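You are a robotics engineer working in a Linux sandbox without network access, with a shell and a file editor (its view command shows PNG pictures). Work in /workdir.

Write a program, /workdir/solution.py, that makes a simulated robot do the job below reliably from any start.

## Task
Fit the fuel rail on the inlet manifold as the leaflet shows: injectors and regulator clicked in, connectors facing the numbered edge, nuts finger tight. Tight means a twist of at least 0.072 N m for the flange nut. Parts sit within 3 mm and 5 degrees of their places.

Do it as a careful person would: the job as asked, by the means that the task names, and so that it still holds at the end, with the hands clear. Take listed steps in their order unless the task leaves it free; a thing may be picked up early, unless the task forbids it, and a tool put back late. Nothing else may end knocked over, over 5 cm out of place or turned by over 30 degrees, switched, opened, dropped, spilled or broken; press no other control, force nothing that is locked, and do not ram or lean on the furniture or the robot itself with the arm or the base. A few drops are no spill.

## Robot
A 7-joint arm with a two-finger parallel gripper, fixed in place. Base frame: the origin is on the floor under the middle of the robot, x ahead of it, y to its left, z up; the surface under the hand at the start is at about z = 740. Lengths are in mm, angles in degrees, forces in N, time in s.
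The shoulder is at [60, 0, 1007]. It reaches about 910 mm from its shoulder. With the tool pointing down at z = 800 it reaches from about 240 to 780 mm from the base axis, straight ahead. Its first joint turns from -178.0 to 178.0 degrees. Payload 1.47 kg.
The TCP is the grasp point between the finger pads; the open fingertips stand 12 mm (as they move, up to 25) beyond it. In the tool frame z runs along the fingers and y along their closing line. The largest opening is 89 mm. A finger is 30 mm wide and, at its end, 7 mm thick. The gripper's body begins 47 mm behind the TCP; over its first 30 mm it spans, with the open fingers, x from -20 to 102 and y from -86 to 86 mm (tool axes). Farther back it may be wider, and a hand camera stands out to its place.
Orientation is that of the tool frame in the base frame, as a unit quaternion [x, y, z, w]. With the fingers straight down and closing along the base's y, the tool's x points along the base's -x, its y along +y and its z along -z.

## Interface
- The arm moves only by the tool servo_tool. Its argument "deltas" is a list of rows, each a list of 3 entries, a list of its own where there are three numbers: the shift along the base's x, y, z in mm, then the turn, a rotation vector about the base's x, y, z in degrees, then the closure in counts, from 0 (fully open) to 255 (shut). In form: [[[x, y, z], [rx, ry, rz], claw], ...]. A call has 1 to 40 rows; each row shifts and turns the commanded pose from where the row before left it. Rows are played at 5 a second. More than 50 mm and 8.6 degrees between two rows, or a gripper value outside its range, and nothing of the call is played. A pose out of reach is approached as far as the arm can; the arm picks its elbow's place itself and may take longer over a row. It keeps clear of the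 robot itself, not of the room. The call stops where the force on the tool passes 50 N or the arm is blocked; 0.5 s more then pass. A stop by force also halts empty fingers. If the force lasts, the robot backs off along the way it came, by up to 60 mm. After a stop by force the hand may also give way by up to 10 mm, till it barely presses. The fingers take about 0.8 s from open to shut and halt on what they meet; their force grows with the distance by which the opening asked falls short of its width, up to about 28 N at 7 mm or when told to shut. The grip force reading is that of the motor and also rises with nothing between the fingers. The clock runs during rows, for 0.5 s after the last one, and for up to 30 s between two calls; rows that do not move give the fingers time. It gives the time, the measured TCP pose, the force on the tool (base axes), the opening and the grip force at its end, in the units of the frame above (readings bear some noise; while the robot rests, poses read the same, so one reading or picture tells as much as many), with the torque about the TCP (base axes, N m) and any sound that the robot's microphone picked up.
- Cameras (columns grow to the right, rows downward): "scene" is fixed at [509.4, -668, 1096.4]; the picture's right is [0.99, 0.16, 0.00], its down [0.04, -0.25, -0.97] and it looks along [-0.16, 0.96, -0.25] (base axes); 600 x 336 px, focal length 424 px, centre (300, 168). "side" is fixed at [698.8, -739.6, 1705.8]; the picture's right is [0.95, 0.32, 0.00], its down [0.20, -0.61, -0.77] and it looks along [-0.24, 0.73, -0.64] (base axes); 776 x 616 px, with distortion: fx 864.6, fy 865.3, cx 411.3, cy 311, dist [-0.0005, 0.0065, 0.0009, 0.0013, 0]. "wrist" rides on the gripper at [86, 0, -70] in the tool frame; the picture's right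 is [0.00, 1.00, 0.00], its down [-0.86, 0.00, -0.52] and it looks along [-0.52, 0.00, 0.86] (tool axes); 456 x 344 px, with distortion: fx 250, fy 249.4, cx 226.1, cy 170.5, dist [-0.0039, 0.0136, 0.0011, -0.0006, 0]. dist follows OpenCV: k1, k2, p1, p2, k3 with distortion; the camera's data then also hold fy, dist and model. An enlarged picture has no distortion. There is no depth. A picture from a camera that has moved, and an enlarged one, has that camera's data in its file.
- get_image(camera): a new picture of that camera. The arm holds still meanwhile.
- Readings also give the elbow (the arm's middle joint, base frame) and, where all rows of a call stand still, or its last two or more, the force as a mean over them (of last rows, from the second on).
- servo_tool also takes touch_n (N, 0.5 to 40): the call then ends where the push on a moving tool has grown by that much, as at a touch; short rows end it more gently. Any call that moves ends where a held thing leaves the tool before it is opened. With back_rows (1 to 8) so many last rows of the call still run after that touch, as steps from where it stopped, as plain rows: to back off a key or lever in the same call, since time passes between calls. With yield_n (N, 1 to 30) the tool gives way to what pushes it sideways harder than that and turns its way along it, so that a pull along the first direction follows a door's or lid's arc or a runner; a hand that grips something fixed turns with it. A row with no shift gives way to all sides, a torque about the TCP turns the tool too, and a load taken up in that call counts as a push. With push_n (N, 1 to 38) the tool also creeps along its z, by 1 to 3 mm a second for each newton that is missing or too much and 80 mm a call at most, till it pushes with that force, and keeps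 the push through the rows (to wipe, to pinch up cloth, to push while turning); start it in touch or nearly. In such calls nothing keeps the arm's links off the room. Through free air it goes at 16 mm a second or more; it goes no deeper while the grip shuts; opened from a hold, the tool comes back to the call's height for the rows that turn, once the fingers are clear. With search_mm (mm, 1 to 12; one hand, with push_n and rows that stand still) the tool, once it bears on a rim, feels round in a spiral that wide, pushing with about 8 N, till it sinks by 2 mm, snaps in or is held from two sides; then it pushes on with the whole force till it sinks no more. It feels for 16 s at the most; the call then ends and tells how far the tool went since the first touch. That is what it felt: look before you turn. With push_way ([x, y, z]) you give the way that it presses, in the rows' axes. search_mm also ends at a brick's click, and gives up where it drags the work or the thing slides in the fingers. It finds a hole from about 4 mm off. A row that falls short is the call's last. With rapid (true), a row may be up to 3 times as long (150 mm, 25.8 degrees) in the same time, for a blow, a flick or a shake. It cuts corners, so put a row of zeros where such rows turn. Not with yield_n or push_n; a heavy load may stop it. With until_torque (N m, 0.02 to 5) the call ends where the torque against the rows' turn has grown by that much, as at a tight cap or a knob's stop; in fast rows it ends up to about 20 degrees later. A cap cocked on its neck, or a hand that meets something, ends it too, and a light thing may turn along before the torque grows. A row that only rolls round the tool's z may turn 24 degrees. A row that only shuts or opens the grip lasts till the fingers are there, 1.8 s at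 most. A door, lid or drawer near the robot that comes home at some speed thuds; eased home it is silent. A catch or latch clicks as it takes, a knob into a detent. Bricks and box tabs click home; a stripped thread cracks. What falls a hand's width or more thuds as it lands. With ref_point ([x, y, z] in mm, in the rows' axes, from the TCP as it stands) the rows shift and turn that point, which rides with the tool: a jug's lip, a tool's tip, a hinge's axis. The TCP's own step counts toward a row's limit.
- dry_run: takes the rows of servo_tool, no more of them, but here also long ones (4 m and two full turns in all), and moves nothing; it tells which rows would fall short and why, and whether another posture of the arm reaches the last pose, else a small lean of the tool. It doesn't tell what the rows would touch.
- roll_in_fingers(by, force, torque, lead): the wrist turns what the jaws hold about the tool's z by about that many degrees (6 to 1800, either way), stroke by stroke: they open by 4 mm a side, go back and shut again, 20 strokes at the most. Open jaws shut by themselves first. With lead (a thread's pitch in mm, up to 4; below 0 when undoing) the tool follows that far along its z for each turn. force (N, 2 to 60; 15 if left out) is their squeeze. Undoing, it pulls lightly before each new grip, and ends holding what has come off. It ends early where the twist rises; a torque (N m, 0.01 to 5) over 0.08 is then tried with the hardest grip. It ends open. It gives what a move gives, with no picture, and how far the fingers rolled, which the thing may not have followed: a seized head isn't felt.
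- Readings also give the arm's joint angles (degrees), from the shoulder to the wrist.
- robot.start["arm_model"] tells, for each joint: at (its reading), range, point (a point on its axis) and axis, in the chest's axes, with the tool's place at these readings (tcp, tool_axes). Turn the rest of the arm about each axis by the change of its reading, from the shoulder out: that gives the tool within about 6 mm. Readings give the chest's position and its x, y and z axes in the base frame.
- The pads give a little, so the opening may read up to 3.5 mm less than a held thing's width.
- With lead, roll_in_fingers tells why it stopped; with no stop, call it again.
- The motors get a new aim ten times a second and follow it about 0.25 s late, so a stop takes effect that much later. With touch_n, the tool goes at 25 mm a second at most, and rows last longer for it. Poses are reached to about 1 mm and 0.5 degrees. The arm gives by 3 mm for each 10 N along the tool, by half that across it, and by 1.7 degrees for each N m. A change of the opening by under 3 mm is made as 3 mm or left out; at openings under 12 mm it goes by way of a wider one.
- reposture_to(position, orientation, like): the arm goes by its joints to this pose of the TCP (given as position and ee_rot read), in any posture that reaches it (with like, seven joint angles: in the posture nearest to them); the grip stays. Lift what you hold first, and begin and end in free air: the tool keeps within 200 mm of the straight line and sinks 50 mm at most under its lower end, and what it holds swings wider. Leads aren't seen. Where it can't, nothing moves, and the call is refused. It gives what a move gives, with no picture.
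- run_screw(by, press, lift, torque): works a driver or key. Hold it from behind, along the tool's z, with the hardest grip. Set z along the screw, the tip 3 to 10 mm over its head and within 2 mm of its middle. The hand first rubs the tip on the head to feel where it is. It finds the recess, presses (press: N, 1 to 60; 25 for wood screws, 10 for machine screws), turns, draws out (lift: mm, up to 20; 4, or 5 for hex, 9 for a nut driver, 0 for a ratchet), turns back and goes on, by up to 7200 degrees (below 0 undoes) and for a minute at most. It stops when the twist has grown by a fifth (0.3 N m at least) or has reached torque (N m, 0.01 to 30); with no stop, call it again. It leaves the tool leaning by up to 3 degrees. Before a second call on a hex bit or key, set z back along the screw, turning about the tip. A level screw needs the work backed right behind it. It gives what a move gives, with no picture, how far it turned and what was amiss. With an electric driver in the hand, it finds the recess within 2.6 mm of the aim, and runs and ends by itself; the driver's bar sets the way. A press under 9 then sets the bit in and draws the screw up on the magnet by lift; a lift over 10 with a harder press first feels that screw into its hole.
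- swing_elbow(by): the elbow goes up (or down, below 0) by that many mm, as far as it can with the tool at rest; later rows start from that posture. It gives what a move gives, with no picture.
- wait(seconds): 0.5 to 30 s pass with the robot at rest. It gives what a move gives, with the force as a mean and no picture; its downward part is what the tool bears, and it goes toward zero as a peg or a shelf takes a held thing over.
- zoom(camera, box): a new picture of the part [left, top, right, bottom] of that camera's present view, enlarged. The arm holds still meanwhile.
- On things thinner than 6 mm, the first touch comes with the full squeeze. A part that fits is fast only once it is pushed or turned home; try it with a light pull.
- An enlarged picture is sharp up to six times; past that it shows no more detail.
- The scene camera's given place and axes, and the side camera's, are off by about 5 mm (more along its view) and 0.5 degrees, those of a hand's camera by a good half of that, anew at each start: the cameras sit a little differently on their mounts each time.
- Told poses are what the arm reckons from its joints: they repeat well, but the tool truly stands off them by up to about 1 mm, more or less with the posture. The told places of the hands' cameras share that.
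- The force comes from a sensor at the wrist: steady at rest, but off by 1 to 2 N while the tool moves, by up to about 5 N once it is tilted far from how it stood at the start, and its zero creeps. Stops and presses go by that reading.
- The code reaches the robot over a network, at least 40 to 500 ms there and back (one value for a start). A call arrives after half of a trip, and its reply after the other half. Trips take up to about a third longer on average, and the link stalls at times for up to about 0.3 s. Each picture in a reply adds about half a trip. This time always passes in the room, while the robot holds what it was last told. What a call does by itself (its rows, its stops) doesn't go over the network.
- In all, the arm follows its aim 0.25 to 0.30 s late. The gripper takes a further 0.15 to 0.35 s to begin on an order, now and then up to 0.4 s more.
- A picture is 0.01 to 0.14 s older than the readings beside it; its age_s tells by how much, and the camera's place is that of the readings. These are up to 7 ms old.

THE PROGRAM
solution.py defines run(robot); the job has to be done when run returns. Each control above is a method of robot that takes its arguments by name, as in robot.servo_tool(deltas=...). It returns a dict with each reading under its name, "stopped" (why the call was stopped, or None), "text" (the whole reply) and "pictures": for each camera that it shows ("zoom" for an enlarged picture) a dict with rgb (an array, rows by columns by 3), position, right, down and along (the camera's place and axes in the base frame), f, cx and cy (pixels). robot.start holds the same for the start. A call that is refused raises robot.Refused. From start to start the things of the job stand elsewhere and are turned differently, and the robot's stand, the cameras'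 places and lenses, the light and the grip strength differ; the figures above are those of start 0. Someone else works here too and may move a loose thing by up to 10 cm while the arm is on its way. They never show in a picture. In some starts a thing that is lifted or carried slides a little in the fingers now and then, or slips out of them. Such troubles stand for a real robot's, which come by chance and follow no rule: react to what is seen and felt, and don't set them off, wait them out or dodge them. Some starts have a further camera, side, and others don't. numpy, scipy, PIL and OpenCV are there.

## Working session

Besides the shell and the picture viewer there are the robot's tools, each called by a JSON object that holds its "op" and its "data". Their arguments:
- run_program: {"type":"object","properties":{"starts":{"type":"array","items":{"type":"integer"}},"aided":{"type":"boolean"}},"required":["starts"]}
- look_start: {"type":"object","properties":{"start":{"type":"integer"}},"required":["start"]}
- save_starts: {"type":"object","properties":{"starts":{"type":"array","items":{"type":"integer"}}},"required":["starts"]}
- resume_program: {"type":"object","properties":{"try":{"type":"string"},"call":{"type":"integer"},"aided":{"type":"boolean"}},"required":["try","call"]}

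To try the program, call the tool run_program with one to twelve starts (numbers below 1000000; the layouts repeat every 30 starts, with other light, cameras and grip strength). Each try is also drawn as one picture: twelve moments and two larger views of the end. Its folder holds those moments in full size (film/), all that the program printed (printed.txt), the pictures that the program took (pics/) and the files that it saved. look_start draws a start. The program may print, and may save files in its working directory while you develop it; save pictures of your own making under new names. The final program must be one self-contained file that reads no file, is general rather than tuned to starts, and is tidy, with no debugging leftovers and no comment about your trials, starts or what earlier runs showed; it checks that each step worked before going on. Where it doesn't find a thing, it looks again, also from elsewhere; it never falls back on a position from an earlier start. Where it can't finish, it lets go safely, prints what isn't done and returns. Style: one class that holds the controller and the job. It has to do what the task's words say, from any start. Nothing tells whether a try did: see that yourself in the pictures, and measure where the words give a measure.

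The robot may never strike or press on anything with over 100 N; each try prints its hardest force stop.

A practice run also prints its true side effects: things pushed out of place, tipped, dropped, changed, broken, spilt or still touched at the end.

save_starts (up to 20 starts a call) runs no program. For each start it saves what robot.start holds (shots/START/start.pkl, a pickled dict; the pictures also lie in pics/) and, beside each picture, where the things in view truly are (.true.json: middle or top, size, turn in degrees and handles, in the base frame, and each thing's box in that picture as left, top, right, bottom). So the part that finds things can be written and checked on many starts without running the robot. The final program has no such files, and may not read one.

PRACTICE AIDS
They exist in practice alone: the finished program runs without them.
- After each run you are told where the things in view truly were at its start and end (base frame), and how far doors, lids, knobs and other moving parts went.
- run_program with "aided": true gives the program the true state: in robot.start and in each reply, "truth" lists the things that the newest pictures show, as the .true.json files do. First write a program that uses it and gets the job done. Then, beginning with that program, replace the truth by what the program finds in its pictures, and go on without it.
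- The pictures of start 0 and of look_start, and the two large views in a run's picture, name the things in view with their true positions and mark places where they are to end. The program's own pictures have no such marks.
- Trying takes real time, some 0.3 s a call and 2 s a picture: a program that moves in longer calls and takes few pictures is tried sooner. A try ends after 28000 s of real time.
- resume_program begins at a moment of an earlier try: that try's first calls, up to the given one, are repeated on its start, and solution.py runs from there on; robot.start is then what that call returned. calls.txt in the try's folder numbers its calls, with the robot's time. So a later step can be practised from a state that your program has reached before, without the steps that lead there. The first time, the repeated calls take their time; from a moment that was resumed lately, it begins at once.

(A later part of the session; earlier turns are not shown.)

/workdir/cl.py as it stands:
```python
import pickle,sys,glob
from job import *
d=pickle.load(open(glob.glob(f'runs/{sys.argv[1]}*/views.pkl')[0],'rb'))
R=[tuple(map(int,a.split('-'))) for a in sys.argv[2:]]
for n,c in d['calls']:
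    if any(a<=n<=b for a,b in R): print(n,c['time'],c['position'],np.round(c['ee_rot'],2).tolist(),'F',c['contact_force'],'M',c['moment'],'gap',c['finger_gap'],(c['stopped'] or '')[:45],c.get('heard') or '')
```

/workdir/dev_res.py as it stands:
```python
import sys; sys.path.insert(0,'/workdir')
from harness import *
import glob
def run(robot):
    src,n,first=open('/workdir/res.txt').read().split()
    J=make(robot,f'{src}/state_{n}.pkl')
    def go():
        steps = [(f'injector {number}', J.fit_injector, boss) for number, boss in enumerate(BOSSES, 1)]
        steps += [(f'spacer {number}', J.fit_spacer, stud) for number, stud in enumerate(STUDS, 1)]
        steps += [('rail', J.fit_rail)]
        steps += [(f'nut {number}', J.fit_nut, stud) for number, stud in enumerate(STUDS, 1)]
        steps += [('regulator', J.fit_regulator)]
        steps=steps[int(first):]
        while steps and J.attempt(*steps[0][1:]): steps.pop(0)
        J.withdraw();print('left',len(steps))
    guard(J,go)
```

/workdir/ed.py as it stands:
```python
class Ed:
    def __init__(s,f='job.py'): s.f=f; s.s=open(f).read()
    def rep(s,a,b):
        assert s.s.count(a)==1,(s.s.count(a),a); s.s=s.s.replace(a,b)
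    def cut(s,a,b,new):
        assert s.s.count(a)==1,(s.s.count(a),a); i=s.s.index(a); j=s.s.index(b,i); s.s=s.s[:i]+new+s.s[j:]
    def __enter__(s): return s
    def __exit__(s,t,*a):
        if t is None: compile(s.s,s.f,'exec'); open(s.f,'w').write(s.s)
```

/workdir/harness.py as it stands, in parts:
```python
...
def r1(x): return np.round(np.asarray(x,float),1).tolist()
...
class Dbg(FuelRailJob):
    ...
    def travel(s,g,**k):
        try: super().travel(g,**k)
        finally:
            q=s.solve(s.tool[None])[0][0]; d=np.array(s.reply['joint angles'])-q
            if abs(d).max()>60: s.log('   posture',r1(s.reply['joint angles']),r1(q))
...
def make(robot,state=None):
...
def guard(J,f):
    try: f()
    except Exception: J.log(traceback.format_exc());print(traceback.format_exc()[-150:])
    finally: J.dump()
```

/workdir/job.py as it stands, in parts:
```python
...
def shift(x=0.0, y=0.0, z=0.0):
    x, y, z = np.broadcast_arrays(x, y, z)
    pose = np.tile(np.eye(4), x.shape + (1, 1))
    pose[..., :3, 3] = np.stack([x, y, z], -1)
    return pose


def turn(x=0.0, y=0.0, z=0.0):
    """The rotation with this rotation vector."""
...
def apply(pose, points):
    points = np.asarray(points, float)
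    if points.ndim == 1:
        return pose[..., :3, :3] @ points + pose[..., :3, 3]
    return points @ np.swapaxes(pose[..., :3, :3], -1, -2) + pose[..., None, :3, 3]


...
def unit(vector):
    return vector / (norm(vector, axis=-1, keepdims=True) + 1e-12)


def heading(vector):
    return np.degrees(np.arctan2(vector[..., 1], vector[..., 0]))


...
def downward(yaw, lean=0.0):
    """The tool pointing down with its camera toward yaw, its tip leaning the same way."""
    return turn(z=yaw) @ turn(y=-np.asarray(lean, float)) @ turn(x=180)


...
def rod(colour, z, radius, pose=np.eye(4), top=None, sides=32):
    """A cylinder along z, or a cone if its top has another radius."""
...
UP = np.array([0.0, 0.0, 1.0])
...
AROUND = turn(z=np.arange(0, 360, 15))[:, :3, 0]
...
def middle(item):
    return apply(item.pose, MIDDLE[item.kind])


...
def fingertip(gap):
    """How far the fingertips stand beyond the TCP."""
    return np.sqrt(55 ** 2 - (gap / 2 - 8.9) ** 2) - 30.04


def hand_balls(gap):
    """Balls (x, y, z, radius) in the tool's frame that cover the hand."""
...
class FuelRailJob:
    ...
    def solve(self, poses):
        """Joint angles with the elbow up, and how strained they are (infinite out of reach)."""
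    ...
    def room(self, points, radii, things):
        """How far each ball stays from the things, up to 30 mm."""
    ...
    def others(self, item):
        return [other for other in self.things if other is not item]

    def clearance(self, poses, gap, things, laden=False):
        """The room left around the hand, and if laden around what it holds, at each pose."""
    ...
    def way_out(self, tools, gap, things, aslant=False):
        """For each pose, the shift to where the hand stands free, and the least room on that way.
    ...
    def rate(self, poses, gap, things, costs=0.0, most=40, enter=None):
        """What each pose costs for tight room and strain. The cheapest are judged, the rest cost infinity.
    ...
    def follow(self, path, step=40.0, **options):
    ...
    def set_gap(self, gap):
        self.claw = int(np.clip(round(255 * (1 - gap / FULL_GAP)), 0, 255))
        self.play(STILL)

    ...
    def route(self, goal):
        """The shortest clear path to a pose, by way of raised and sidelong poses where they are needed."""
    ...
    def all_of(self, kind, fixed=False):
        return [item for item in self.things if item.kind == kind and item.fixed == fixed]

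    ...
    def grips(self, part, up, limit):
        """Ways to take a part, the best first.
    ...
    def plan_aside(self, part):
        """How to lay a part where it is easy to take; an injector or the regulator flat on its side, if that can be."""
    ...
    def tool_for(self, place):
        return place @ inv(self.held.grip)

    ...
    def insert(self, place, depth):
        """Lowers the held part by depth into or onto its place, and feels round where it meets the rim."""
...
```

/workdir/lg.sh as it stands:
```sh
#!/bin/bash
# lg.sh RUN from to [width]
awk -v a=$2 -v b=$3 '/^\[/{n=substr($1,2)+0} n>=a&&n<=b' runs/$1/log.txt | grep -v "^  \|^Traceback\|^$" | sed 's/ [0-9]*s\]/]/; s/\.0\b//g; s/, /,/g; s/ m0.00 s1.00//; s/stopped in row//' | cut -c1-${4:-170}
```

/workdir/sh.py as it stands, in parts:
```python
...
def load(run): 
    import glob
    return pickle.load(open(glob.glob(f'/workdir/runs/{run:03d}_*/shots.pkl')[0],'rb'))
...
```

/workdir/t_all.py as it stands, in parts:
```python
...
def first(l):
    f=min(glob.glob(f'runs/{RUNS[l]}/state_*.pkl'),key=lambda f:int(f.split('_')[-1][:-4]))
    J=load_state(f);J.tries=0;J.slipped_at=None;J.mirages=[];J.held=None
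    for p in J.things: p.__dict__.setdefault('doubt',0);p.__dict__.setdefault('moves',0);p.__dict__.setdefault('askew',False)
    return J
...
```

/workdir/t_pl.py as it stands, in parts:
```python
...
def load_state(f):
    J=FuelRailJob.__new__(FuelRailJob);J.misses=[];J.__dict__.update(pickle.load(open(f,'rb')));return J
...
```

View /workdir/v/a.png

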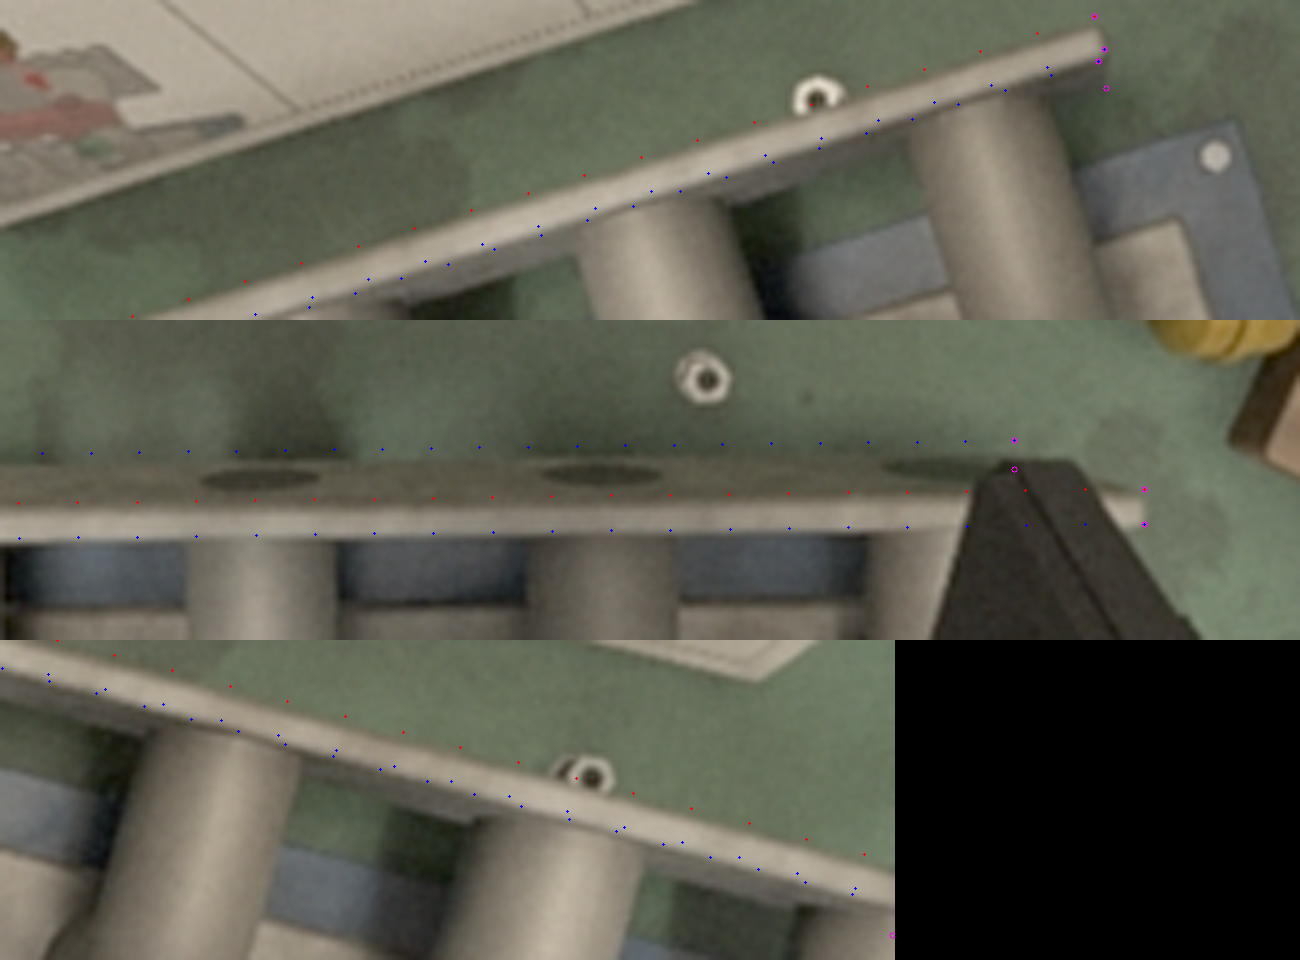

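```bash
cd /workdir && sed -i "s/'gap',c\['finger_gap'\]/'gap',c['finger_gap'],c['joint angles'] if 'j' in os.environ else ''/; s/^import pickle,sys,glob/import pickle,sys,glob,os/" cl.py; j=1 python3 cl.py 035_start109 586-592 809-815; python3 - <<'E'
import pickle
from job import *
d=pickle.load(open('/workdir/runs/035_start109/views.pkl','rb'))
for n,c in d['calls']:
    if n in (589,812): print(c['text'])
print(d['arm']['range'])
E
```

```text
586 1259.3 [595.2, 466.6, 894.1] [0.99, -0.07, 0.13, 0.01] F [-0.1, 0.1, 0.8] M [-0.01, 0.02, -0.02] gap 27.5 [42.4, 46.2, 3.4, 64.6, -16.2, 61.0, 60.0]  
587 1265.1 [618.1, 416.5, 809.4] [-0.38, 0.92, -0.01, -0.03] F [-0.5, 0.4, 1.2] M [-0.05, -0.06, 0.0] gap 27.5 [41.0, 65.4, -10.7, 41.3, 9.3, 78.0, 168.8]  
588 1266.7 [617.4, 415.3, 791.3] [-0.38, 0.92, -0.01, -0.03] F [0.0, 0.3, 0.8] M [-0.04, -0.01, -0.01] gap 27.5 [41.2, 65.3, -10.7, 44.4, 9.4, 74.9, 168.5]  
589 1268.8 [616.5, 415.2, 774.4] [-0.38, 0.92, -0.01, -0.04] F [3.9, 2.2, 0.0] M [-0.06, 0.18, -0.16] gap 27.5 [41.3, 66.6, -10.7, 44.8, 9.6, 73.5, 168.7] stopped in row 8: the force on the tool chang 
590 1269.6 [616.2, 414.4, 774.7] [-0.38, 0.92, -0.01, -0.04] F [0.2, 0.1, 0.6] M [-0.01, 0.04, -0.02] gap 27.5 [41.2, 66.2, -10.5, 45.5, 9.8, 73.2, 168.6]  
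591 1271.2 [618.5, 416.9, 810.9] [-0.38, 0.92, -0.01, -0.03] F [0.0, -0.1, 0.9] M [0.02, 0.0, -0.01] gap 27.5 [41.1, 64.4, -10.8, 42.8, 9.5, 77.0, 168.8]  
592 1272.6 [618.4, 417.1, 811.0] [-0.38, 0.92, -0.01, -0.03] F [0.1, 0.1, 0.7] M [0.01, 0.03, -0.01] gap 27.5 [41.1, 64.4, -10.8, 42.8, 9.5, 77.0, 168.8]  
809 1652.7 [593.3, 468.3, 893.9] [0.99, -0.07, 0.13, 0.01] F [-0.7, 0.0, 0.2] M [0.0, -0.1, -0.01] gap 27.5 [41.4, 46.4, 5.6, 64.5, -18.4, 61.4, 61.1]  
810 1658.6 [617.9, 416.1, 809.7] [-0.38, 0.92, -0.01, -0.03] F [-0.8, 0.3, 0.6] M [-0.05, -0.13, 0.0] gap 27.5 [40.3, 65.0, -8.9, 41.8, 7.8, 77.7, 169.2]  
811 1660.2 [617.4, 416.1, 790.7] [-0.38, 0.92, -0.01, -0.03] F [-0.7, 0.2, 0.3] M [-0.02, -0.13, 0.01] gap 27.5 [40.5, 65.6, -8.9, 43.7, 8.0, 75.1, 169.1]  
812 1662.4 [616.5, 415.3, 774.8] [-0.38, 0.92, -0.01, -0.03] F [-0.1, 0.4, 1.3] M [-0.01, -0.03, -0.01] gap 27.5 [40.7, 65.9, -9.0, 45.9, 8.0, 72.6, 169.1] stopped in row 8: the force on the tool chang 
813 1663.2 [616.5, 415.1, 774.9] [-0.38, 0.92, -0.01, -0.03] F [2.1, 1.6, 1.0] M [-0.05, 0.06, -0.09] gap 27.5 [40.8, 65.8, -9.1, 46.0, 8.0, 72.6, 169.2]  
814 1664.8 [617.1, 416.3, 810.3] [-0.38, 0.92, -0.01, -0.03] F [-0.6, 0.3, 0.7] M [-0.04, -0.09, 0.0] gap 27.5 [40.7, 63.9, -9.3, 43.7, 7.9, 76.6, 169.3]  
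815 1666.2 [617.0, 416.4, 810.2] [-0.38, 0.92, -0.01, -0.03] F [-0.6, 0.2, 0.9] M [-0.03, -0.09, -0.01] gap 27.5 [40.7, 63.9, -9.3, 43.7, 7.9, 76.6, 169.3]  
time: 1268.8
position: [616.5, 415.2, 774.4]
ee_rot: [-0.382, 0.924, -0.014, -0.035]
contact_force: [3.9, 2.2, 0.0]
moment: [-0.06, 0.18, -0.16]
finger_gap: 27.5
gripper_force: 0.1
joint angles: [41.3, 66.6, -10.7, 44.8, 9.6, 73.5, 168.7]
elbow: [284.0, 184.1, 1076.0]
joints allow a turn about the tool's z of: [10.0, -360.0]
chest position: [0.1, 0.0, 1006.9]
chest axes: [[1.0, 0.0, -0.0001], [0.0, 1.0, -0.0001], [0.0001, 0.0001, 1.0]]
stopped in row 8: the force on the tool changed by as much as was asked; the commanded pose now lies on the row's line, as far along as the tool got
time: 1662.4
position: [616.5, 415.3, 774.8]
ee_rot: [-0.382, 0.924, -0.013, -0.032]
contact_force: [-0.1, 0.4, 1.3]
moment: [-0.01, -0.03, -0.01]
finger_gap: 27.5
gripper_force: 0.0
joint angles: [40.7, 65.9, -9.0, 45.9, 8.0, 72.6, 169.1]
elbow: [284.0, 182.1, 1079.0]
joints allow a turn about the tool's z of: [10.0, -360.0]
chest position: [0.0, -0.1, 1006.9]
chest axes: [[1.0, 0.0, 0.0], [0.0, 1.0, 0.0], [0.0, 0.0, 1.0]]
stopped in row 8: the force on the tool changed by as much as was asked; the commanded pose now lies on the row's line, as far along as the tool got
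[[-175.  175.]
 [-116.  118.]
 [-175.  175.]
 [  -3.  181.]
 [-175.  175.]
 [ -95.  178.]
 [-175.  175.]]
```

```bash
cd /workdir && cat > solution.py <<'E'
import sys; sys.path.insert(0,'/workdir')
from harness import *
def run(robot):
    J=make(robot,'034_start109/state_313.pkl');M=J.manifold.pose
    def go():
        J.set_gap(0)
        J.travel(M@shift(0,100,200)@downward(-85))
        J.follow([M@shift(0,160,160)@downward(-90)])
        e=fingertip(0)
        for x,z in ((0,60),(48,60),(48,78),(48,45),(32,60),(70,60),(-48,60)):
            J.follow([M@shift(x,165,z+e)@downward(-90)],step=10,touch_n=5)
            s=J.follow([M@shift(x,132,z+e)@downward(-90)],step=2,touch_n=3)
            p=apply(inv(M),J.tool[:3,3]);print(x,z,bool(s),'edge y',round(p[1]-15,1),r1(M[:3,:3].T@J.reply['contact_force']),np.round(M[:3,:3].T@J.reply['moment'],2))
            J.follow([M@shift(x,165,z+e)@downward(-90)],step=10)
        J.set_gap(27.5)
        for x,y,lean in ((0,158,4),(0,152,0),(0,156,0),(92,160,4),(92,162,4),(96,158,4)):
            T=lambda z:M@shift(x,y,z)@downward(-90)@turn(y=lean)
            J.follow([T(75)],step=10,touch_n=5)
            s=J.follow([T(28.5)],step=2,touch_n=3)
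            p=apply(inv(M),J.tool[:3,3]);print(x,y,lean,bool(s),r1(p),r1(M[:3,:3].T@J.reply['contact_force']),np.round(M[:3,:3].T@J.reply['moment'],2))
            J.follow([T(75)],step=10)
    guard(J,go)
E
```

```text
(no output)
```

{"op": "resume_program", "data": {"try": "034_start109", "call": 313, "aided": true}}

```text
start 109: the program ran to its end; ended at 763 s after 44 calls; force stops 0; side effects: none; picture: runs/036_start109/film.png
truly, at the start (base frame, mm): fuel rail middle [396.0, 230.0, 762.0], turned 145.0 degrees; rail spacer middle [625.0, 23.0, 750.0], turned 154.0 degrees; rail spacer middle [628.0, 148.0, 750.0], turned -146.0 degrees; fuel injector middle [77.0, 523.0, 750.0], turned -90.0 degrees; fuel injector middle [91.0, 665.0, 750.0], turned 118.0 degrees; fuel injector middle [109.0, 430.0, 750.0], turned -65.0 degrees; fuel injector middle [228.0, 503.0, 750.0], turned 65.0 degrees; pressure regulator middle [739.0, 311.0, 761.0], turned -44.0 degrees; flange nut middle [658.0, 214.0, 745.0], turned -103.0 degrees; flange nut middle [606.0, 406.0, 745.0], turned -69.0 degrees; injector block middle [193.0, 587.0, 751.0], turned -19.0 degrees; fuel rail leaflet middle [589.0, 621.0, 873.0], turned -44.0 degrees
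truly, at the end (base frame, mm): fuel rail middle [396.0, 230.0, 762.0], turned 145.0 degrees; rail spacer middle [530.0, 322.0, 843.0], turned -175.0 degrees; rail spacer middle [394.0, 458.0, 843.0], turned -114.0 degrees; fuel injector middle [467.0, 329.0, 806.0], turned -46.0 degrees; fuel injector middle [400.0, 397.0, 806.0], turned -44.0 degrees; fuel injector middle [332.0, 465.0, 806.0], turned -45.0 degrees; fuel injector middle [535.0, 261.0, 806.0], turned -45.0 degrees; pressure regulator middle [739.0, 311.0, 761.0], turned -44.0 degrees; flange nut middle [658.0, 214.0, 745.0], turned -103.0 degrees; fuel rail leaflet middle [589.0, 621.0, 873.0], turned -44.0 degrees; regulator block middle [762.0, 241.0, 751.0], turned -70.0 degrees
0 60 True edge y 126.2 [-0.2, 0.2, 0.7] [ 0.02 -0.05 -0.01]
48 60 True edge y 139.4 [-0.3, 0.8, 0.5] [-0.04 -0.01 -0.01]
48 78 True edge y 137.6 [0.2, -0.2, 0.4] [ 0.04  0.04 -0.02]
48 45 True edge y 139.2 [-0.6, -0.0, 0.5] [ 0.06 -0.08 -0.01]
32 60 True edge y 136.2 [-1.1, 0.1, 0.3] [ 0.06 -0.07 -0.02]
70 60 True edge y 130.5 [0.6, 0.1, 0.3] [ 0.06 -0.06  0.01]
-48 60 True edge y 139.3 [-0.4, 0.9, 0.4] [-0.06 -0.05  0.  ]
0 158 4 True [0.3, 159.1, 31.8] [-0.1, 0.8, 0.6] [-0.04 -0.01  0.02]
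0 152 0 True [-0.4, 152.4, 53.7] [-0.2, -0.4, 1.4] [-0.01 -0.01  0.  ]
0 156 0 True [-0.5, 156.3, 39.6] [0.1, 1.3, 0.6] [-0.09 -0.01 -0.05]
92 160 4 True [91.6, 160.1, 32.6] [-0.2, 2.1, 0.8] [-0.11 -0.02 -0.08]
92 162 4 False [92.4, 161.8, 28.8] [0.5, 1.3, 0.4] [-0.08 -0.04 -0.03]
96 158 4 True [95.3, 158.4, 33.1] [-0.2, 7.0, -0.6] [-0.28 -0.04  0.06]
real 42 calls 357 pics 0 cpu 0
```

```bash
cd /workdir && cat > e1.py <<'E'
from ed import Ed
with Ed() as e:
    e.rep("rod('cast', (32, 118), 20, shift(x, 0, 65)","rod('cast', (32, 137), 20, shift(x, 0, 65)")
    e.rep("(0, -4, 4, -8, 8, -15, 15,","(0, -4, 4, -6, 6, -9, 9, -15, 15,")
    e.rep("""            shifts[better], rooms[better] = (ways * lengths[:, None])[better], least[better]
        return shifts, rooms
""","""            shifts[better], rooms[better] = (ways * lengths[:, None])[better], least[better]
        far = np.flatnonzero(norm(shifts, axis=1) > 43)
        if len(far):
            far = far[np.isinf(self.solve(shift(*shifts[far].T) @ tools[far])[1])]
            shifts[far] = 42 * unit(shifts[far])
        return shifts, rooms
""")
    e.rep("""            stops += [shift(*side) @ end for side""","""            stops += [shift(*end[:3, 3] + 90 * UP) @ downward(heading(end[:3, 0]))]
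            stops += [shift(*side) @ end for side""")
E
python3 e1.py; cat > t_h5.py <<'E'
from t_all import *
import time
for run,n in (('034_start109',313),('034_start109',387)):
  for dy in (0,-1,1):
    J=load_state(f'runs/{run}/state_{n}.pkl');M=J.manifold.pose
    nut=min(J.all_of('nut'),key=lambda t:norm(middle(t)-[606,406,745]))
    nut.pose=shift(606.8+dy*.7,405.1+dy*.7,740);t=time.time()
    g=J.grips(nut,UP,61);print(len(g),[ (round(x.cost),(inv(M)@x.tool)[:3,[2,3]].T.round(2).tolist(),x.gap) for x in g[:3]],round(time.time()-t,1))
    if not g: continue
    g=g[0];out=J.way_out(g.tool[None],g.gap,J.others(nut),True)[0][0];print(out,J.solve(np.array([g.tool,shift(*out)@g.tool]))[0].round())
    J.gap=g.gap;J.tool=M@shift(34,170,160)@downward(20,15)
    try: print(len(J.route(shift(*out)@g.tool)))
    except RuntimeError as e: print(e)
    p=J.plan_aside(nut);J.tool=shift(*out)@g.tool;J.gap=14;J.things=J.others(nut);J.held=Record(kind='nut',grip=inv(g.tool)@nut.pose)
    try: print(len(J.route(shift(z=45)@J.tool_for(p.place))),apply(inv(M),p.place[:3,3]).round())
    except RuntimeError as e: print(e)
E
python3 t_h5.py
```

```text
0 [] 0.7
0 [] 0.6
2 [(40, [[0.0, -0.07, -1.0], [91.84, 159.31, 28.35]], 27.8), (45, [[0.0, -0.07, -1.0], [91.84, 159.31, 28.35]], 20.8)] 0.7
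[ 3.94602205  3.94602205 79.80512402] [[ 37.  66.  -0.  46.  -1.  72. 172.]
 [ 37.  69.  -0.  27.  -1.  87. 172.]]
18
21 [ 332. -162.    0.]
0 [] 0.7
0 [] 0.6
2 [(40, [[0.0, -0.07, -1.0], [91.84, 159.31, 28.35]], 27.8), (45, [[0.0, -0.07, -1.0], [91.84, 159.31, 28.35]], 20.8)] 0.7
[ 3.94602205  3.94602205 79.80512402] [[ 37.  66.  -0.  46.  -1.  72. 172.]
 [ 37.  69.  -0.  27.  -1.  87. 172.]]
18
29 [ 292. -128.    0.]
```

```bash
cd /workdir && cat > t_h6.py <<'E'
from t_all import *
J=load_state(f'runs/034_start109/state_387.pkl');M=J.manifold.pose
nut=min(J.all_of('nut'),key=lambda t:norm(middle(t)-[606,406,745]))
for lean in (4,5,6,7,8):
    for across in (9,12,13):
        T=shift(606.8,405.1,747)@downward(-90+heading(M[:3,0]))@turn(y=lean)@shift(-across,0,3.5-fingertip(13.8))
        balls=hand_balls(27.8);r=J.room(apply(T,balls[:,:3]),balls[:,3],J.others(nut));i=r.argmin()
        q,s=J.solve(T[None]);sh,ro=J.way_out(T[None],27.8,J.others(nut),True)
        print(lean,across,'room',r.min().round(1),balls[i].round(),'q',q[0].round(),s[0].round(1),sh.round(),ro.round(1),[J.solve(shift(z=z)@T[None])[0][0,3].round() for z in (20,30,42)],J.solve(shift(*sh.T)@T[None])[1].round(1),(apply(T,[(14,0,fingertip(13.8)),(-14,0,fingertip(13.8))])[:,2]-740).round(1))
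E
python3 t_h6.py
```

```text
4 9 room -3.1 [ 12.  38. -59.  14.] q [ 37.  65.  -0.  49.  -1.  70. 172.] 13.9 [[ 4.  4. 80.]] [1.5] [np.float64(48.0), np.float64(48.0), np.float64(47.0)] [13.9] [3.9 1.9]
4 12 room -0.3 [ 12.  38. -59.  14.] q [ 37.  66.  -0.  46.  -1.  72. 172.] 13.9 [[ 4.  4. 80.]] [3.6] [np.float64(46.0), np.float64(45.0), np.float64(45.0)] [15.1] [3.6 1.7]
4 13 room 0.7 [ 12.  38. -59.  14.] q [ 37.  66.  -0.  46.  -1.  72. 172.] 13.9 [[ 4.  4. 80.]] [4.4] [np.float64(45.0), np.float64(44.0), np.float64(44.0)] [16.] [3.6 1.6]
5 9 room -1.8 [ 12.  38. -59.  14.] q [ 37.  67.  -0.  45.  -1.  73. 172.] 13.9 [[ 5.  5. 80.]] [2.6] [np.float64(44.0), np.float64(44.0), np.float64(43.0)] [17.5] [3.9 1.5]
5 12 room 1.1 [ 12.  38. -59.  14.] q [ 37.  68.  -0.  42.  -1.  75. 172.] 13.9 [[ 3.  3. 42.]] [4.8] [np.float64(41.0), np.float64(40.0), np.float64(39.0)] [14.2] [3.7 1.2]
5 13 room 2.0 [ 12.  38. -59.  14.] q [ 37.  69.  -0.  41.  -1.  75. 172.] 13.9 [[ 3.  3. 42.]] [5.6] [np.float64(40.0), np.float64(39.0), np.float64(38.0)] [14.8] [3.6 1.2]
6 9 room -0.4 [ 12.  38. -59.  14.] q [ 37.  69.  -0.  40.  -1.  77. 172.] 13.9 [[ 3.  3. 42.]] [3.7] [np.float64(39.0), np.float64(38.0), np.float64(37.0)] [16.2] [4.  1.1]
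6 12 room 2.4 [ 12.  38. -59.  14.] q [ 37.  72.  -0.  36.  -1.  78. 172.] 13.9 [[ 3.  3. 42.]] [6.] [np.float64(35.0), np.float64(34.0), np.float64(32.0)] [inf] [3.7 0.8]
6 13 room 3.4 [ 12.  38. -59.  14.] q [ 37.  73.  -0.  34.  -1.  79. 172.] 14.1 [[ 3.  3. 42.]] [6.8] [np.float64(33.0), np.float64(32.0), np.float64(29.0)] [inf] [3.6 0.7]
7 9 room 0.9 [ 12.  38. -59.  14.] q [ 37.  73.  -0.  33.  -1.  81. 172.] 14.6 [[ 4.  4. 42.]] [4.9] [np.float64(31.0), np.float64(29.0), np.float64(25.0)] [inf] [4.1 0.7]
7 12 room 3.8 [ 12.  38. -59.  14.] q [ 37.  79.  -0.  23.  -1.  85. 172.] 17.5 [[ 4.  4. 42.]] [7.2] [np.float64(23.0), np.float64(23.0), np.float64(23.0)] [inf] [3.8 0.4]
7 13 room 4.7 [ 12.  38. -59.  14.] q [ 37.  79.  -0.  23.  -1.  85. 172.] 17.5 [[ 4.  4. 42.]] [8.1] [np.float64(23.0), np.float64(22.0), np.float64(26.0)] [inf] [3.6 0.2]
8 9 room 2.3 [ 12.  38. -59.  14.] q [ 37.  79.  -0.  23.  -1.  86. 172.] inf [[ 4.  4. 42.]] [6.1] [np.float64(21.0), np.float64(26.0), np.float64(28.0)] [inf] [4.2 0.3]
8 12 room 5.1 [ 12.  38. -59.  14.] q [ 37.  75.  -0.  29.  -1.  83. 172.] inf [[ 4.  4. 42.]] [8.5] [np.float64(30.0), np.float64(30.0), np.float64(29.0)] [inf] [ 3.8 -0.1]
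8 13 room 6.1 [ 12.  38. -59.  14.] q [ 37.  75.  -0.  30.  -1.  83. 172.] inf [[ 4.  4. 42.]] [9.3] [np.float64(30.0), np.float64(29.0), np.float64(28.0)] [inf] [ 3.7 -0.2]
```

```bash
cd /workdir && cat > e1.py <<'E'
from ed import Ed
with Ed() as e:
    e.cut("""                room = self.clearance(shift(*length * ways[going].T) @ tools[going], gap, things)""","""    def rate(self""","""                poses = shift(*length * ways[going].T) @ tools[going]
                if length > 40:
                    within = np.isfinite(self.solve(poses)[1])
                    going, poses = going[within], poses[within]
                room = self.clearance(poses, gap, things)
                lengths[going], least[going] = length, np.minimum(least[going], room)
                going = going[(room > rooms[going]) & ((length < 40) | (room < 14))]
                if not len(going):
                    break
            better = (least > rooms) & (lengths > 40)
            shifts[better], rooms[better] = (ways * lengths[:, None])[better], least[better]
        return shifts, rooms

""")
    e.rep("""                shifts, room = self.way_out(poses[batch], gap, things, enter == 'aslant')
                free = (room > 1) & np.isfinite(self.solve(shift(*shifts.T) @ poses[batch])[1])
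                rated[batch] += np.where(free, 3""","""                room = self.way_out(poses[batch], gap, things, enter == 'aslant')[1]
                rated[batch] += np.where(room > 1, 3""")
    e.rep("'nut': [((0, 0, 7), AROUND, 13.8, 0), ","'nut': [((0, 0, 7), AROUND, 13.8, 0), ((0, 0, 8.2), AROUND, 13.8, 6), ")
E
python3 e1.py; python3 t_h5.py; python3 - <<'E'
from t_all import *
J=first(0)
print(J.clearance(np.zeros((0,4,4)),20,J.things).shape)
try: print(J.solve(np.zeros((0,4,4)))[1])
except Exception as e: print(e)
E
```

```text
2 [(41, [[0.0, -0.1, -0.99], [91.84, 159.05, 29.07]], 27.8), (46, [[0.0, -0.1, -0.99], [91.84, 159.05, 29.07]], 20.8)] 2.1
[ 0.  0. 60.] [[ 37.  72.  -0.  36.  -1.  79. 172.]
 [ 37.  73.  -0.  23.  -1.  90. 172.]]
17
24 [ 332. -162.    0.]
2 [(43, [[0.0, -0.1, -0.99], [91.84, 158.06, 29.07]], 27.8), (48, [[0.0, -0.1, -0.99], [91.84, 158.06, 29.07]], 20.8)] 1.9
[ 0.  0. 60.] [[ 37.  71.  -0.  37.  -1.  78. 172.]
 [ 37.  70.  -0.  29.  -1.  87. 172.]]
18
24 [ 332. -162.    0.]
10 [(39, [[0.0, -0.1, -0.99], [91.84, 160.04, 29.07]], 27.8), (40, [[0.0, -0.07, -1.0], [91.84, 159.31, 28.35]], 27.8), (44, [[0.0, -0.1, -0.99], [91.84, 160.04, 29.07]], 20.8)] 2.4
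[ 0.  0. 60.] [[ 37.  72.  -0.  34.  -1.  79. 172.]
 [ 37.  73.  -0.  23.  -1.  90. 172.]]
17
19 [ 332. -162.    0.]
2 [(41, [[0.0, -0.1, -0.99], [91.84, 159.05, 29.07]], 27.8), (46, [[0.0, -0.1, -0.99], [91.84, 159.05, 29.07]], 20.8)] 2.9
[ 0.  0. 60.] [[ 37.  72.  -0.  36.  -1.  79. 172.]
 [ 37.  73.  -0.  23.  -1.  90. 172.]]
17
18 [ 292. -128.    0.]
2 [(43, [[0.0, -0.1, -0.99], [91.84, 158.06, 29.07]], 27.8), (48, [[0.0, -0.1, -0.99], [91.84, 158.06, 29.07]], 20.8)] 2.7
[ 0.  0. 60.] [[ 37.  71.  -0.  37.  -1.  78. 172.]
 [ 37.  70.  -0.  29.  -1.  87. 172.]]
18
18 [ 292. -128.    0.]
10 [(39, [[0.0, -0.1, -0.99], [91.84, 160.04, 29.07]], 27.8), (40, [[0.0, -0.07, -1.0], [91.84, 159.31, 28.35]], 27.8), (44, [[0.0, -0.1, -0.99], [91.84, 160.04, 29.07]], 20.8)] 3.0
[ 0.  0. 60.] [[ 37.  72.  -0.  34.  -1.  79. 172.]
 [ 37.  73.  -0.  23.  -1.  90. 172.]]
17
20 [ 292. -128.    0.]
(0,)
[]
```

```bash
cd /workdir && cp dev_res.py solution.py; cat res.txt
```

```text
034_start109 313 6
```

{"op": "resume_program", "data": {"try": "034_start109", "call": 313, "aided": true}}

```text
start 109: the program ran to its end; ended at 1340 s after 191 calls; force stops 0; side effects: none; picture: runs/037_start109/film.png
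truly, at the start (base frame, mm): fuel rail middle [396.0, 230.0, 762.0], turned 145.0 degrees; rail spacer middle [625.0, 23.0, 750.0], turned 154.0 degrees; rail spacer middle [628.0, 148.0, 750.0], turned -146.0 degrees; fuel injector middle [77.0, 523.0, 750.0], turned -90.0 degrees; fuel injector middle [91.0, 665.0, 750.0], turned 118.0 degrees; fuel injector middle [109.0, 430.0, 750.0], turned -65.0 degrees; fuel injector middle [228.0, 503.0, 750.0], turned 65.0 degrees; pressure regulator middle [739.0, 311.0, 761.0], turned -44.0 degrees; flange nut middle [658.0, 214.0, 745.0], turned -103.0 degrees; flange nut middle [606.0, 406.0, 745.0], turned -69.0 degrees; injector block middle [193.0, 587.0, 751.0], turned -19.0 degrees; fuel rail leaflet middle [589.0, 621.0, 873.0], turned -44.0 degrees
truly, at the end (base frame, mm): fuel rail middle [440.0, 390.0, 850.0], turned -45.0 degrees; rail spacer middle [529.0, 322.0, 843.0], turned -174.0 degrees; rail spacer middle [393.0, 459.0, 843.0], turned -114.0 degrees; fuel injector middle [467.0, 329.0, 806.0], turned -46.0 degrees; fuel injector middle [400.0, 397.0, 806.0], turned -44.0 degrees; fuel injector middle [332.0, 465.0, 806.0], turned -45.0 degrees; fuel injector middle [535.0, 261.0, 806.0], turned -45.0 degrees; pressure regulator middle [558.0, 250.0, 892.0], turned -45.0 degrees; flange nut middle [394.0, 459.0, 864.0], turned -95.0 degrees; flange nut middle [530.0, 323.0, 864.0], turned -28.0 degrees; regulator block middle [762.0, 241.0, 751.0], turned -70.0 degrees
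left 0
real 563 calls 504 pics 35 cpu 37
```

```bash
cd /workdir && ./lg.sh 037_start109 313 345 200; j=1 python3 cl.py 037_start109 319-331; ./lg.sh 037_start109 440 510 200
```

```text
[314] >> fit_rail
[319] examine True nut@[606.8,404.9,745] ax[0,0,1] yaw0 T[-0.8,1.1,0] y-69 t0
[325] take nut gap 14.9 w 13.8 cost 41.2 z [-0.07,-0.07,-0.99] err [0.4,-0.2,1.1]
[330] put_down [0.4,0.1,-0.2]
[335] examine True rail@[406.4,241.4,761.8] ax[0,0,1] yaw145.3 m0.76 s0.85 T[-1.3,1.8,0.2] y145 t0
[335] choose cost 6.1 aside False
[340] take rail gap 22.7 w 22 cost 5.1 z [0,-0,-1] err [-0,0.2,-0.7]
320 666.1 [608.8, 329.4, 912.8] [0.95, 0.32, 0.0, 0.0] F [-0.3, 0.3, 0.3] M [-0.04, -0.03, -0.02] gap 27.5 [30.7, 36.6, 0.4, 74.5, -0.4, 69.0, -5.7]  
321 674.1 [616.7, 414.9, 828.9] [-0.38, 0.92, -0.02, -0.05] F [-0.1, 0.3, 1.1] M [-0.02, -0.04, 0.0] gap 27.5 [41.9, 72.8, -22.2, 25.2, 19.8, 89.6, 167.7]  
322 675.0 [616.7, 414.9, 829.0] [-0.38, 0.92, -0.02, -0.05] F [-0.1, 0.0, 0.6] M [0.02, -0.03, -0.01] gap 27.5 [41.9, 72.7, -22.2, 25.2, 19.8, 89.6, 167.7]  
323 677.4 [616.3, 415.0, 790.7] [-0.38, 0.92, -0.02, -0.05] F [-0.3, 0.4, 0.7] M [-0.06, -0.04, 0.0] gap 27.5 [44.6, 72.0, -25.1, 33.9, 22.8, 82.8, 165.8]  
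324 679.8 [617.6, 415.1, 770.3] [-0.38, 0.92, -0.02, -0.05] F [2.0, 1.8, 1.5] M [-0.1, 0.14, -0.08] gap 27.5 [44.6, 73.2, -24.7, 35.2, 23.2, 80.3, 165.5]  
325 681.0 [617.3, 414.8, 770.1] [-0.38, 0.92, -0.02, -0.05] F [3.4, 3.0, 1.4] M [-0.18, 0.19, -0.12] gap 14.9 [44.2, 73.8, -24.5, 34.0, 23.2, 81.1, 165.9]  
326 682.8 [617.5, 414.6, 830.1] [-0.38, 0.92, -0.02, -0.05] F [0.2, -0.2, 0.4] M [0.04, 0.02, -0.03] gap 14.9 [42.1, 72.7, -24.0, 25.4, 21.9, 89.6, 167.1]  
327 688.5 [563.4, 32.4, 814.4] [-0.61, 0.79, -0.03, -0.04] F [-0.4, 0.4, 0.3] M [-0.06, -0.06, 0.0] gap 14.9 [40.3, 24.4, -36.7, 117.8, 12.4, 44.9, 101.8]  
328 693.2 [563.6, 32.3, 770.0] [-0.61, 0.79, -0.03, -0.04] F [-0.2, 0.5, 1.0] M [-0.06, 0.0, -0.01] gap 14.9 [37.6, 29.9, -33.2, 118.3, 16.5, 39.3, 99.5] stopped in row 21: the force on the tool chan 
329 694.4 [563.6, 32.3, 770.0] [-0.61, 0.79, -0.03, -0.04] F [-0.2, 0.1, 0.6] M [-0.01, -0.02, -0.01] gap 27.5 [37.6, 29.9, -33.2, 118.3, 16.5, 39.3, 99.5]  
330 696.0 [563.4, 32.0, 814.7] [-0.61, 0.79, -0.03, -0.04] F [-0.1, 0.3, 0.1] M [-0.04, -0.01, -0.01] gap 27.5 [40.1, 24.3, -36.4, 117.8, 12.3, 44.8, 101.9]  
331 698.2 [563.3, 32.0, 814.4] [-0.61, 0.79, -0.03, -0.04] F [-0.3, 0.3, 0.1] M [-0.03, -0.04, 0.0] gap 88.8 [40.1, 24.3, -36.4, 117.8, 12.3, 44.8, 101.9]  
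[440] run_down True
[445] nut_on [-0.3,-0.1,0.6]
[445] >> fit_regulator
[447] find_ring [-1.8,1.3,0]
[452] examine True regulator@[739.2,309.8,761] ax[0.71,-0.7,0] yaw-134.4 m0.78 s0.81 T[-0.2,1.2,0] y-44 t90
[452] choose cost 49.8 aside True
[457] take regulator gap 41.3 w 42 cost 5.2 z [0.25,-0.28,-0.93] err [-0.7,0.2,0.1]
[462] put_down [-0.2,0,-0]
[467] examine True regulator@[560,67.1,761] ax[-0.5,-0.87,0] yaw-29.8 m0.00 s0.84 T[-0,0.9,-1] y-30 t90
[467] choose cost 11.1 aside False
[472] take regulator gap 40.8 w 42 cost 10.3 z [0.36,0.68,-0.64] err [0.1,0,-0.9]
[482] standing regulator@[558,249.2,893.3] ax[0,-0,1] yaw164.9 m0.00 s0.88 T[0,0.8,-0.3] y-44 t0
[487] take regulator gap 40.8 w 42 cost 0.6 z [-0,0,-1] err [-0.5,-0.1,-0.4]
[489]    !  snap [] [557.3,249.6,903.1] F [-3.1,-0.6,21.5] gap 40.8
[494] click_in True
[499] standing regulator@[558.5,249.4,893.3] ax[0,0,1] yaw162.1 m0.00 s0.88 T[-0.5,0.6,-1.3] y-45 t0
```

```bash
cd /workdir && ls && wc -l job.py
```

```text
__pycache__
ba.py
c1.py
c2.py
cam.py
cl.py
dev.py
dev_full.py
dev_mess.py
dev_mess2.py
dev_rail.py
dev_rail2.py
dev_res.py
dev_slip.py
e1.py
ed.py
g1.py
g2.py
g3.py
g4.py
harness.py
job.py
job_v1.py
job_v2.py
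job_v3.py
job_v4.py
job_v5.py
job_v6.py
job_v7.py
kin.py
lay.py
lg.sh
m1.py
mont.py
pics
res.txt
runs
sh.py
shots
solution.py
start0
t_a.py
t_all.py
t_b.py
t_body.py
t_c.py
t_cls.py
t_d.py
t_dim.py
t_edge.py
t_edge_data.py
t_fit.py
t_fit2.py
t_fit2x.py
t_fit3.py
t_h.py
t_h2.py
t_h3.py
t_h4.py
t_h5.py
t_h6.py
t_ih.py
t_ih2.py
t_ih3.py
t_mess.py
t_mess2.py
t_mess3.py
t_mess4.py
t_mess5.py
t_mess6.py
t_pl.py
t_pl2.py
t_reg.py
t_reg_data.py
t_scan.py
t_see.py
t_sh.py
t_slip.py
t_slip2.py
t_sm.py
t_sm2.py
t_sp.py
t_sp_data.py
t_st.py
t_sv.py
t_tilt.py
t_tilt2.py
t_tiny.py
t_tn.py
t_top.py
t_tr.py
t_ver.py
t_ver2.py
t_ver3.py
v
vw.py
1722 job.py
```

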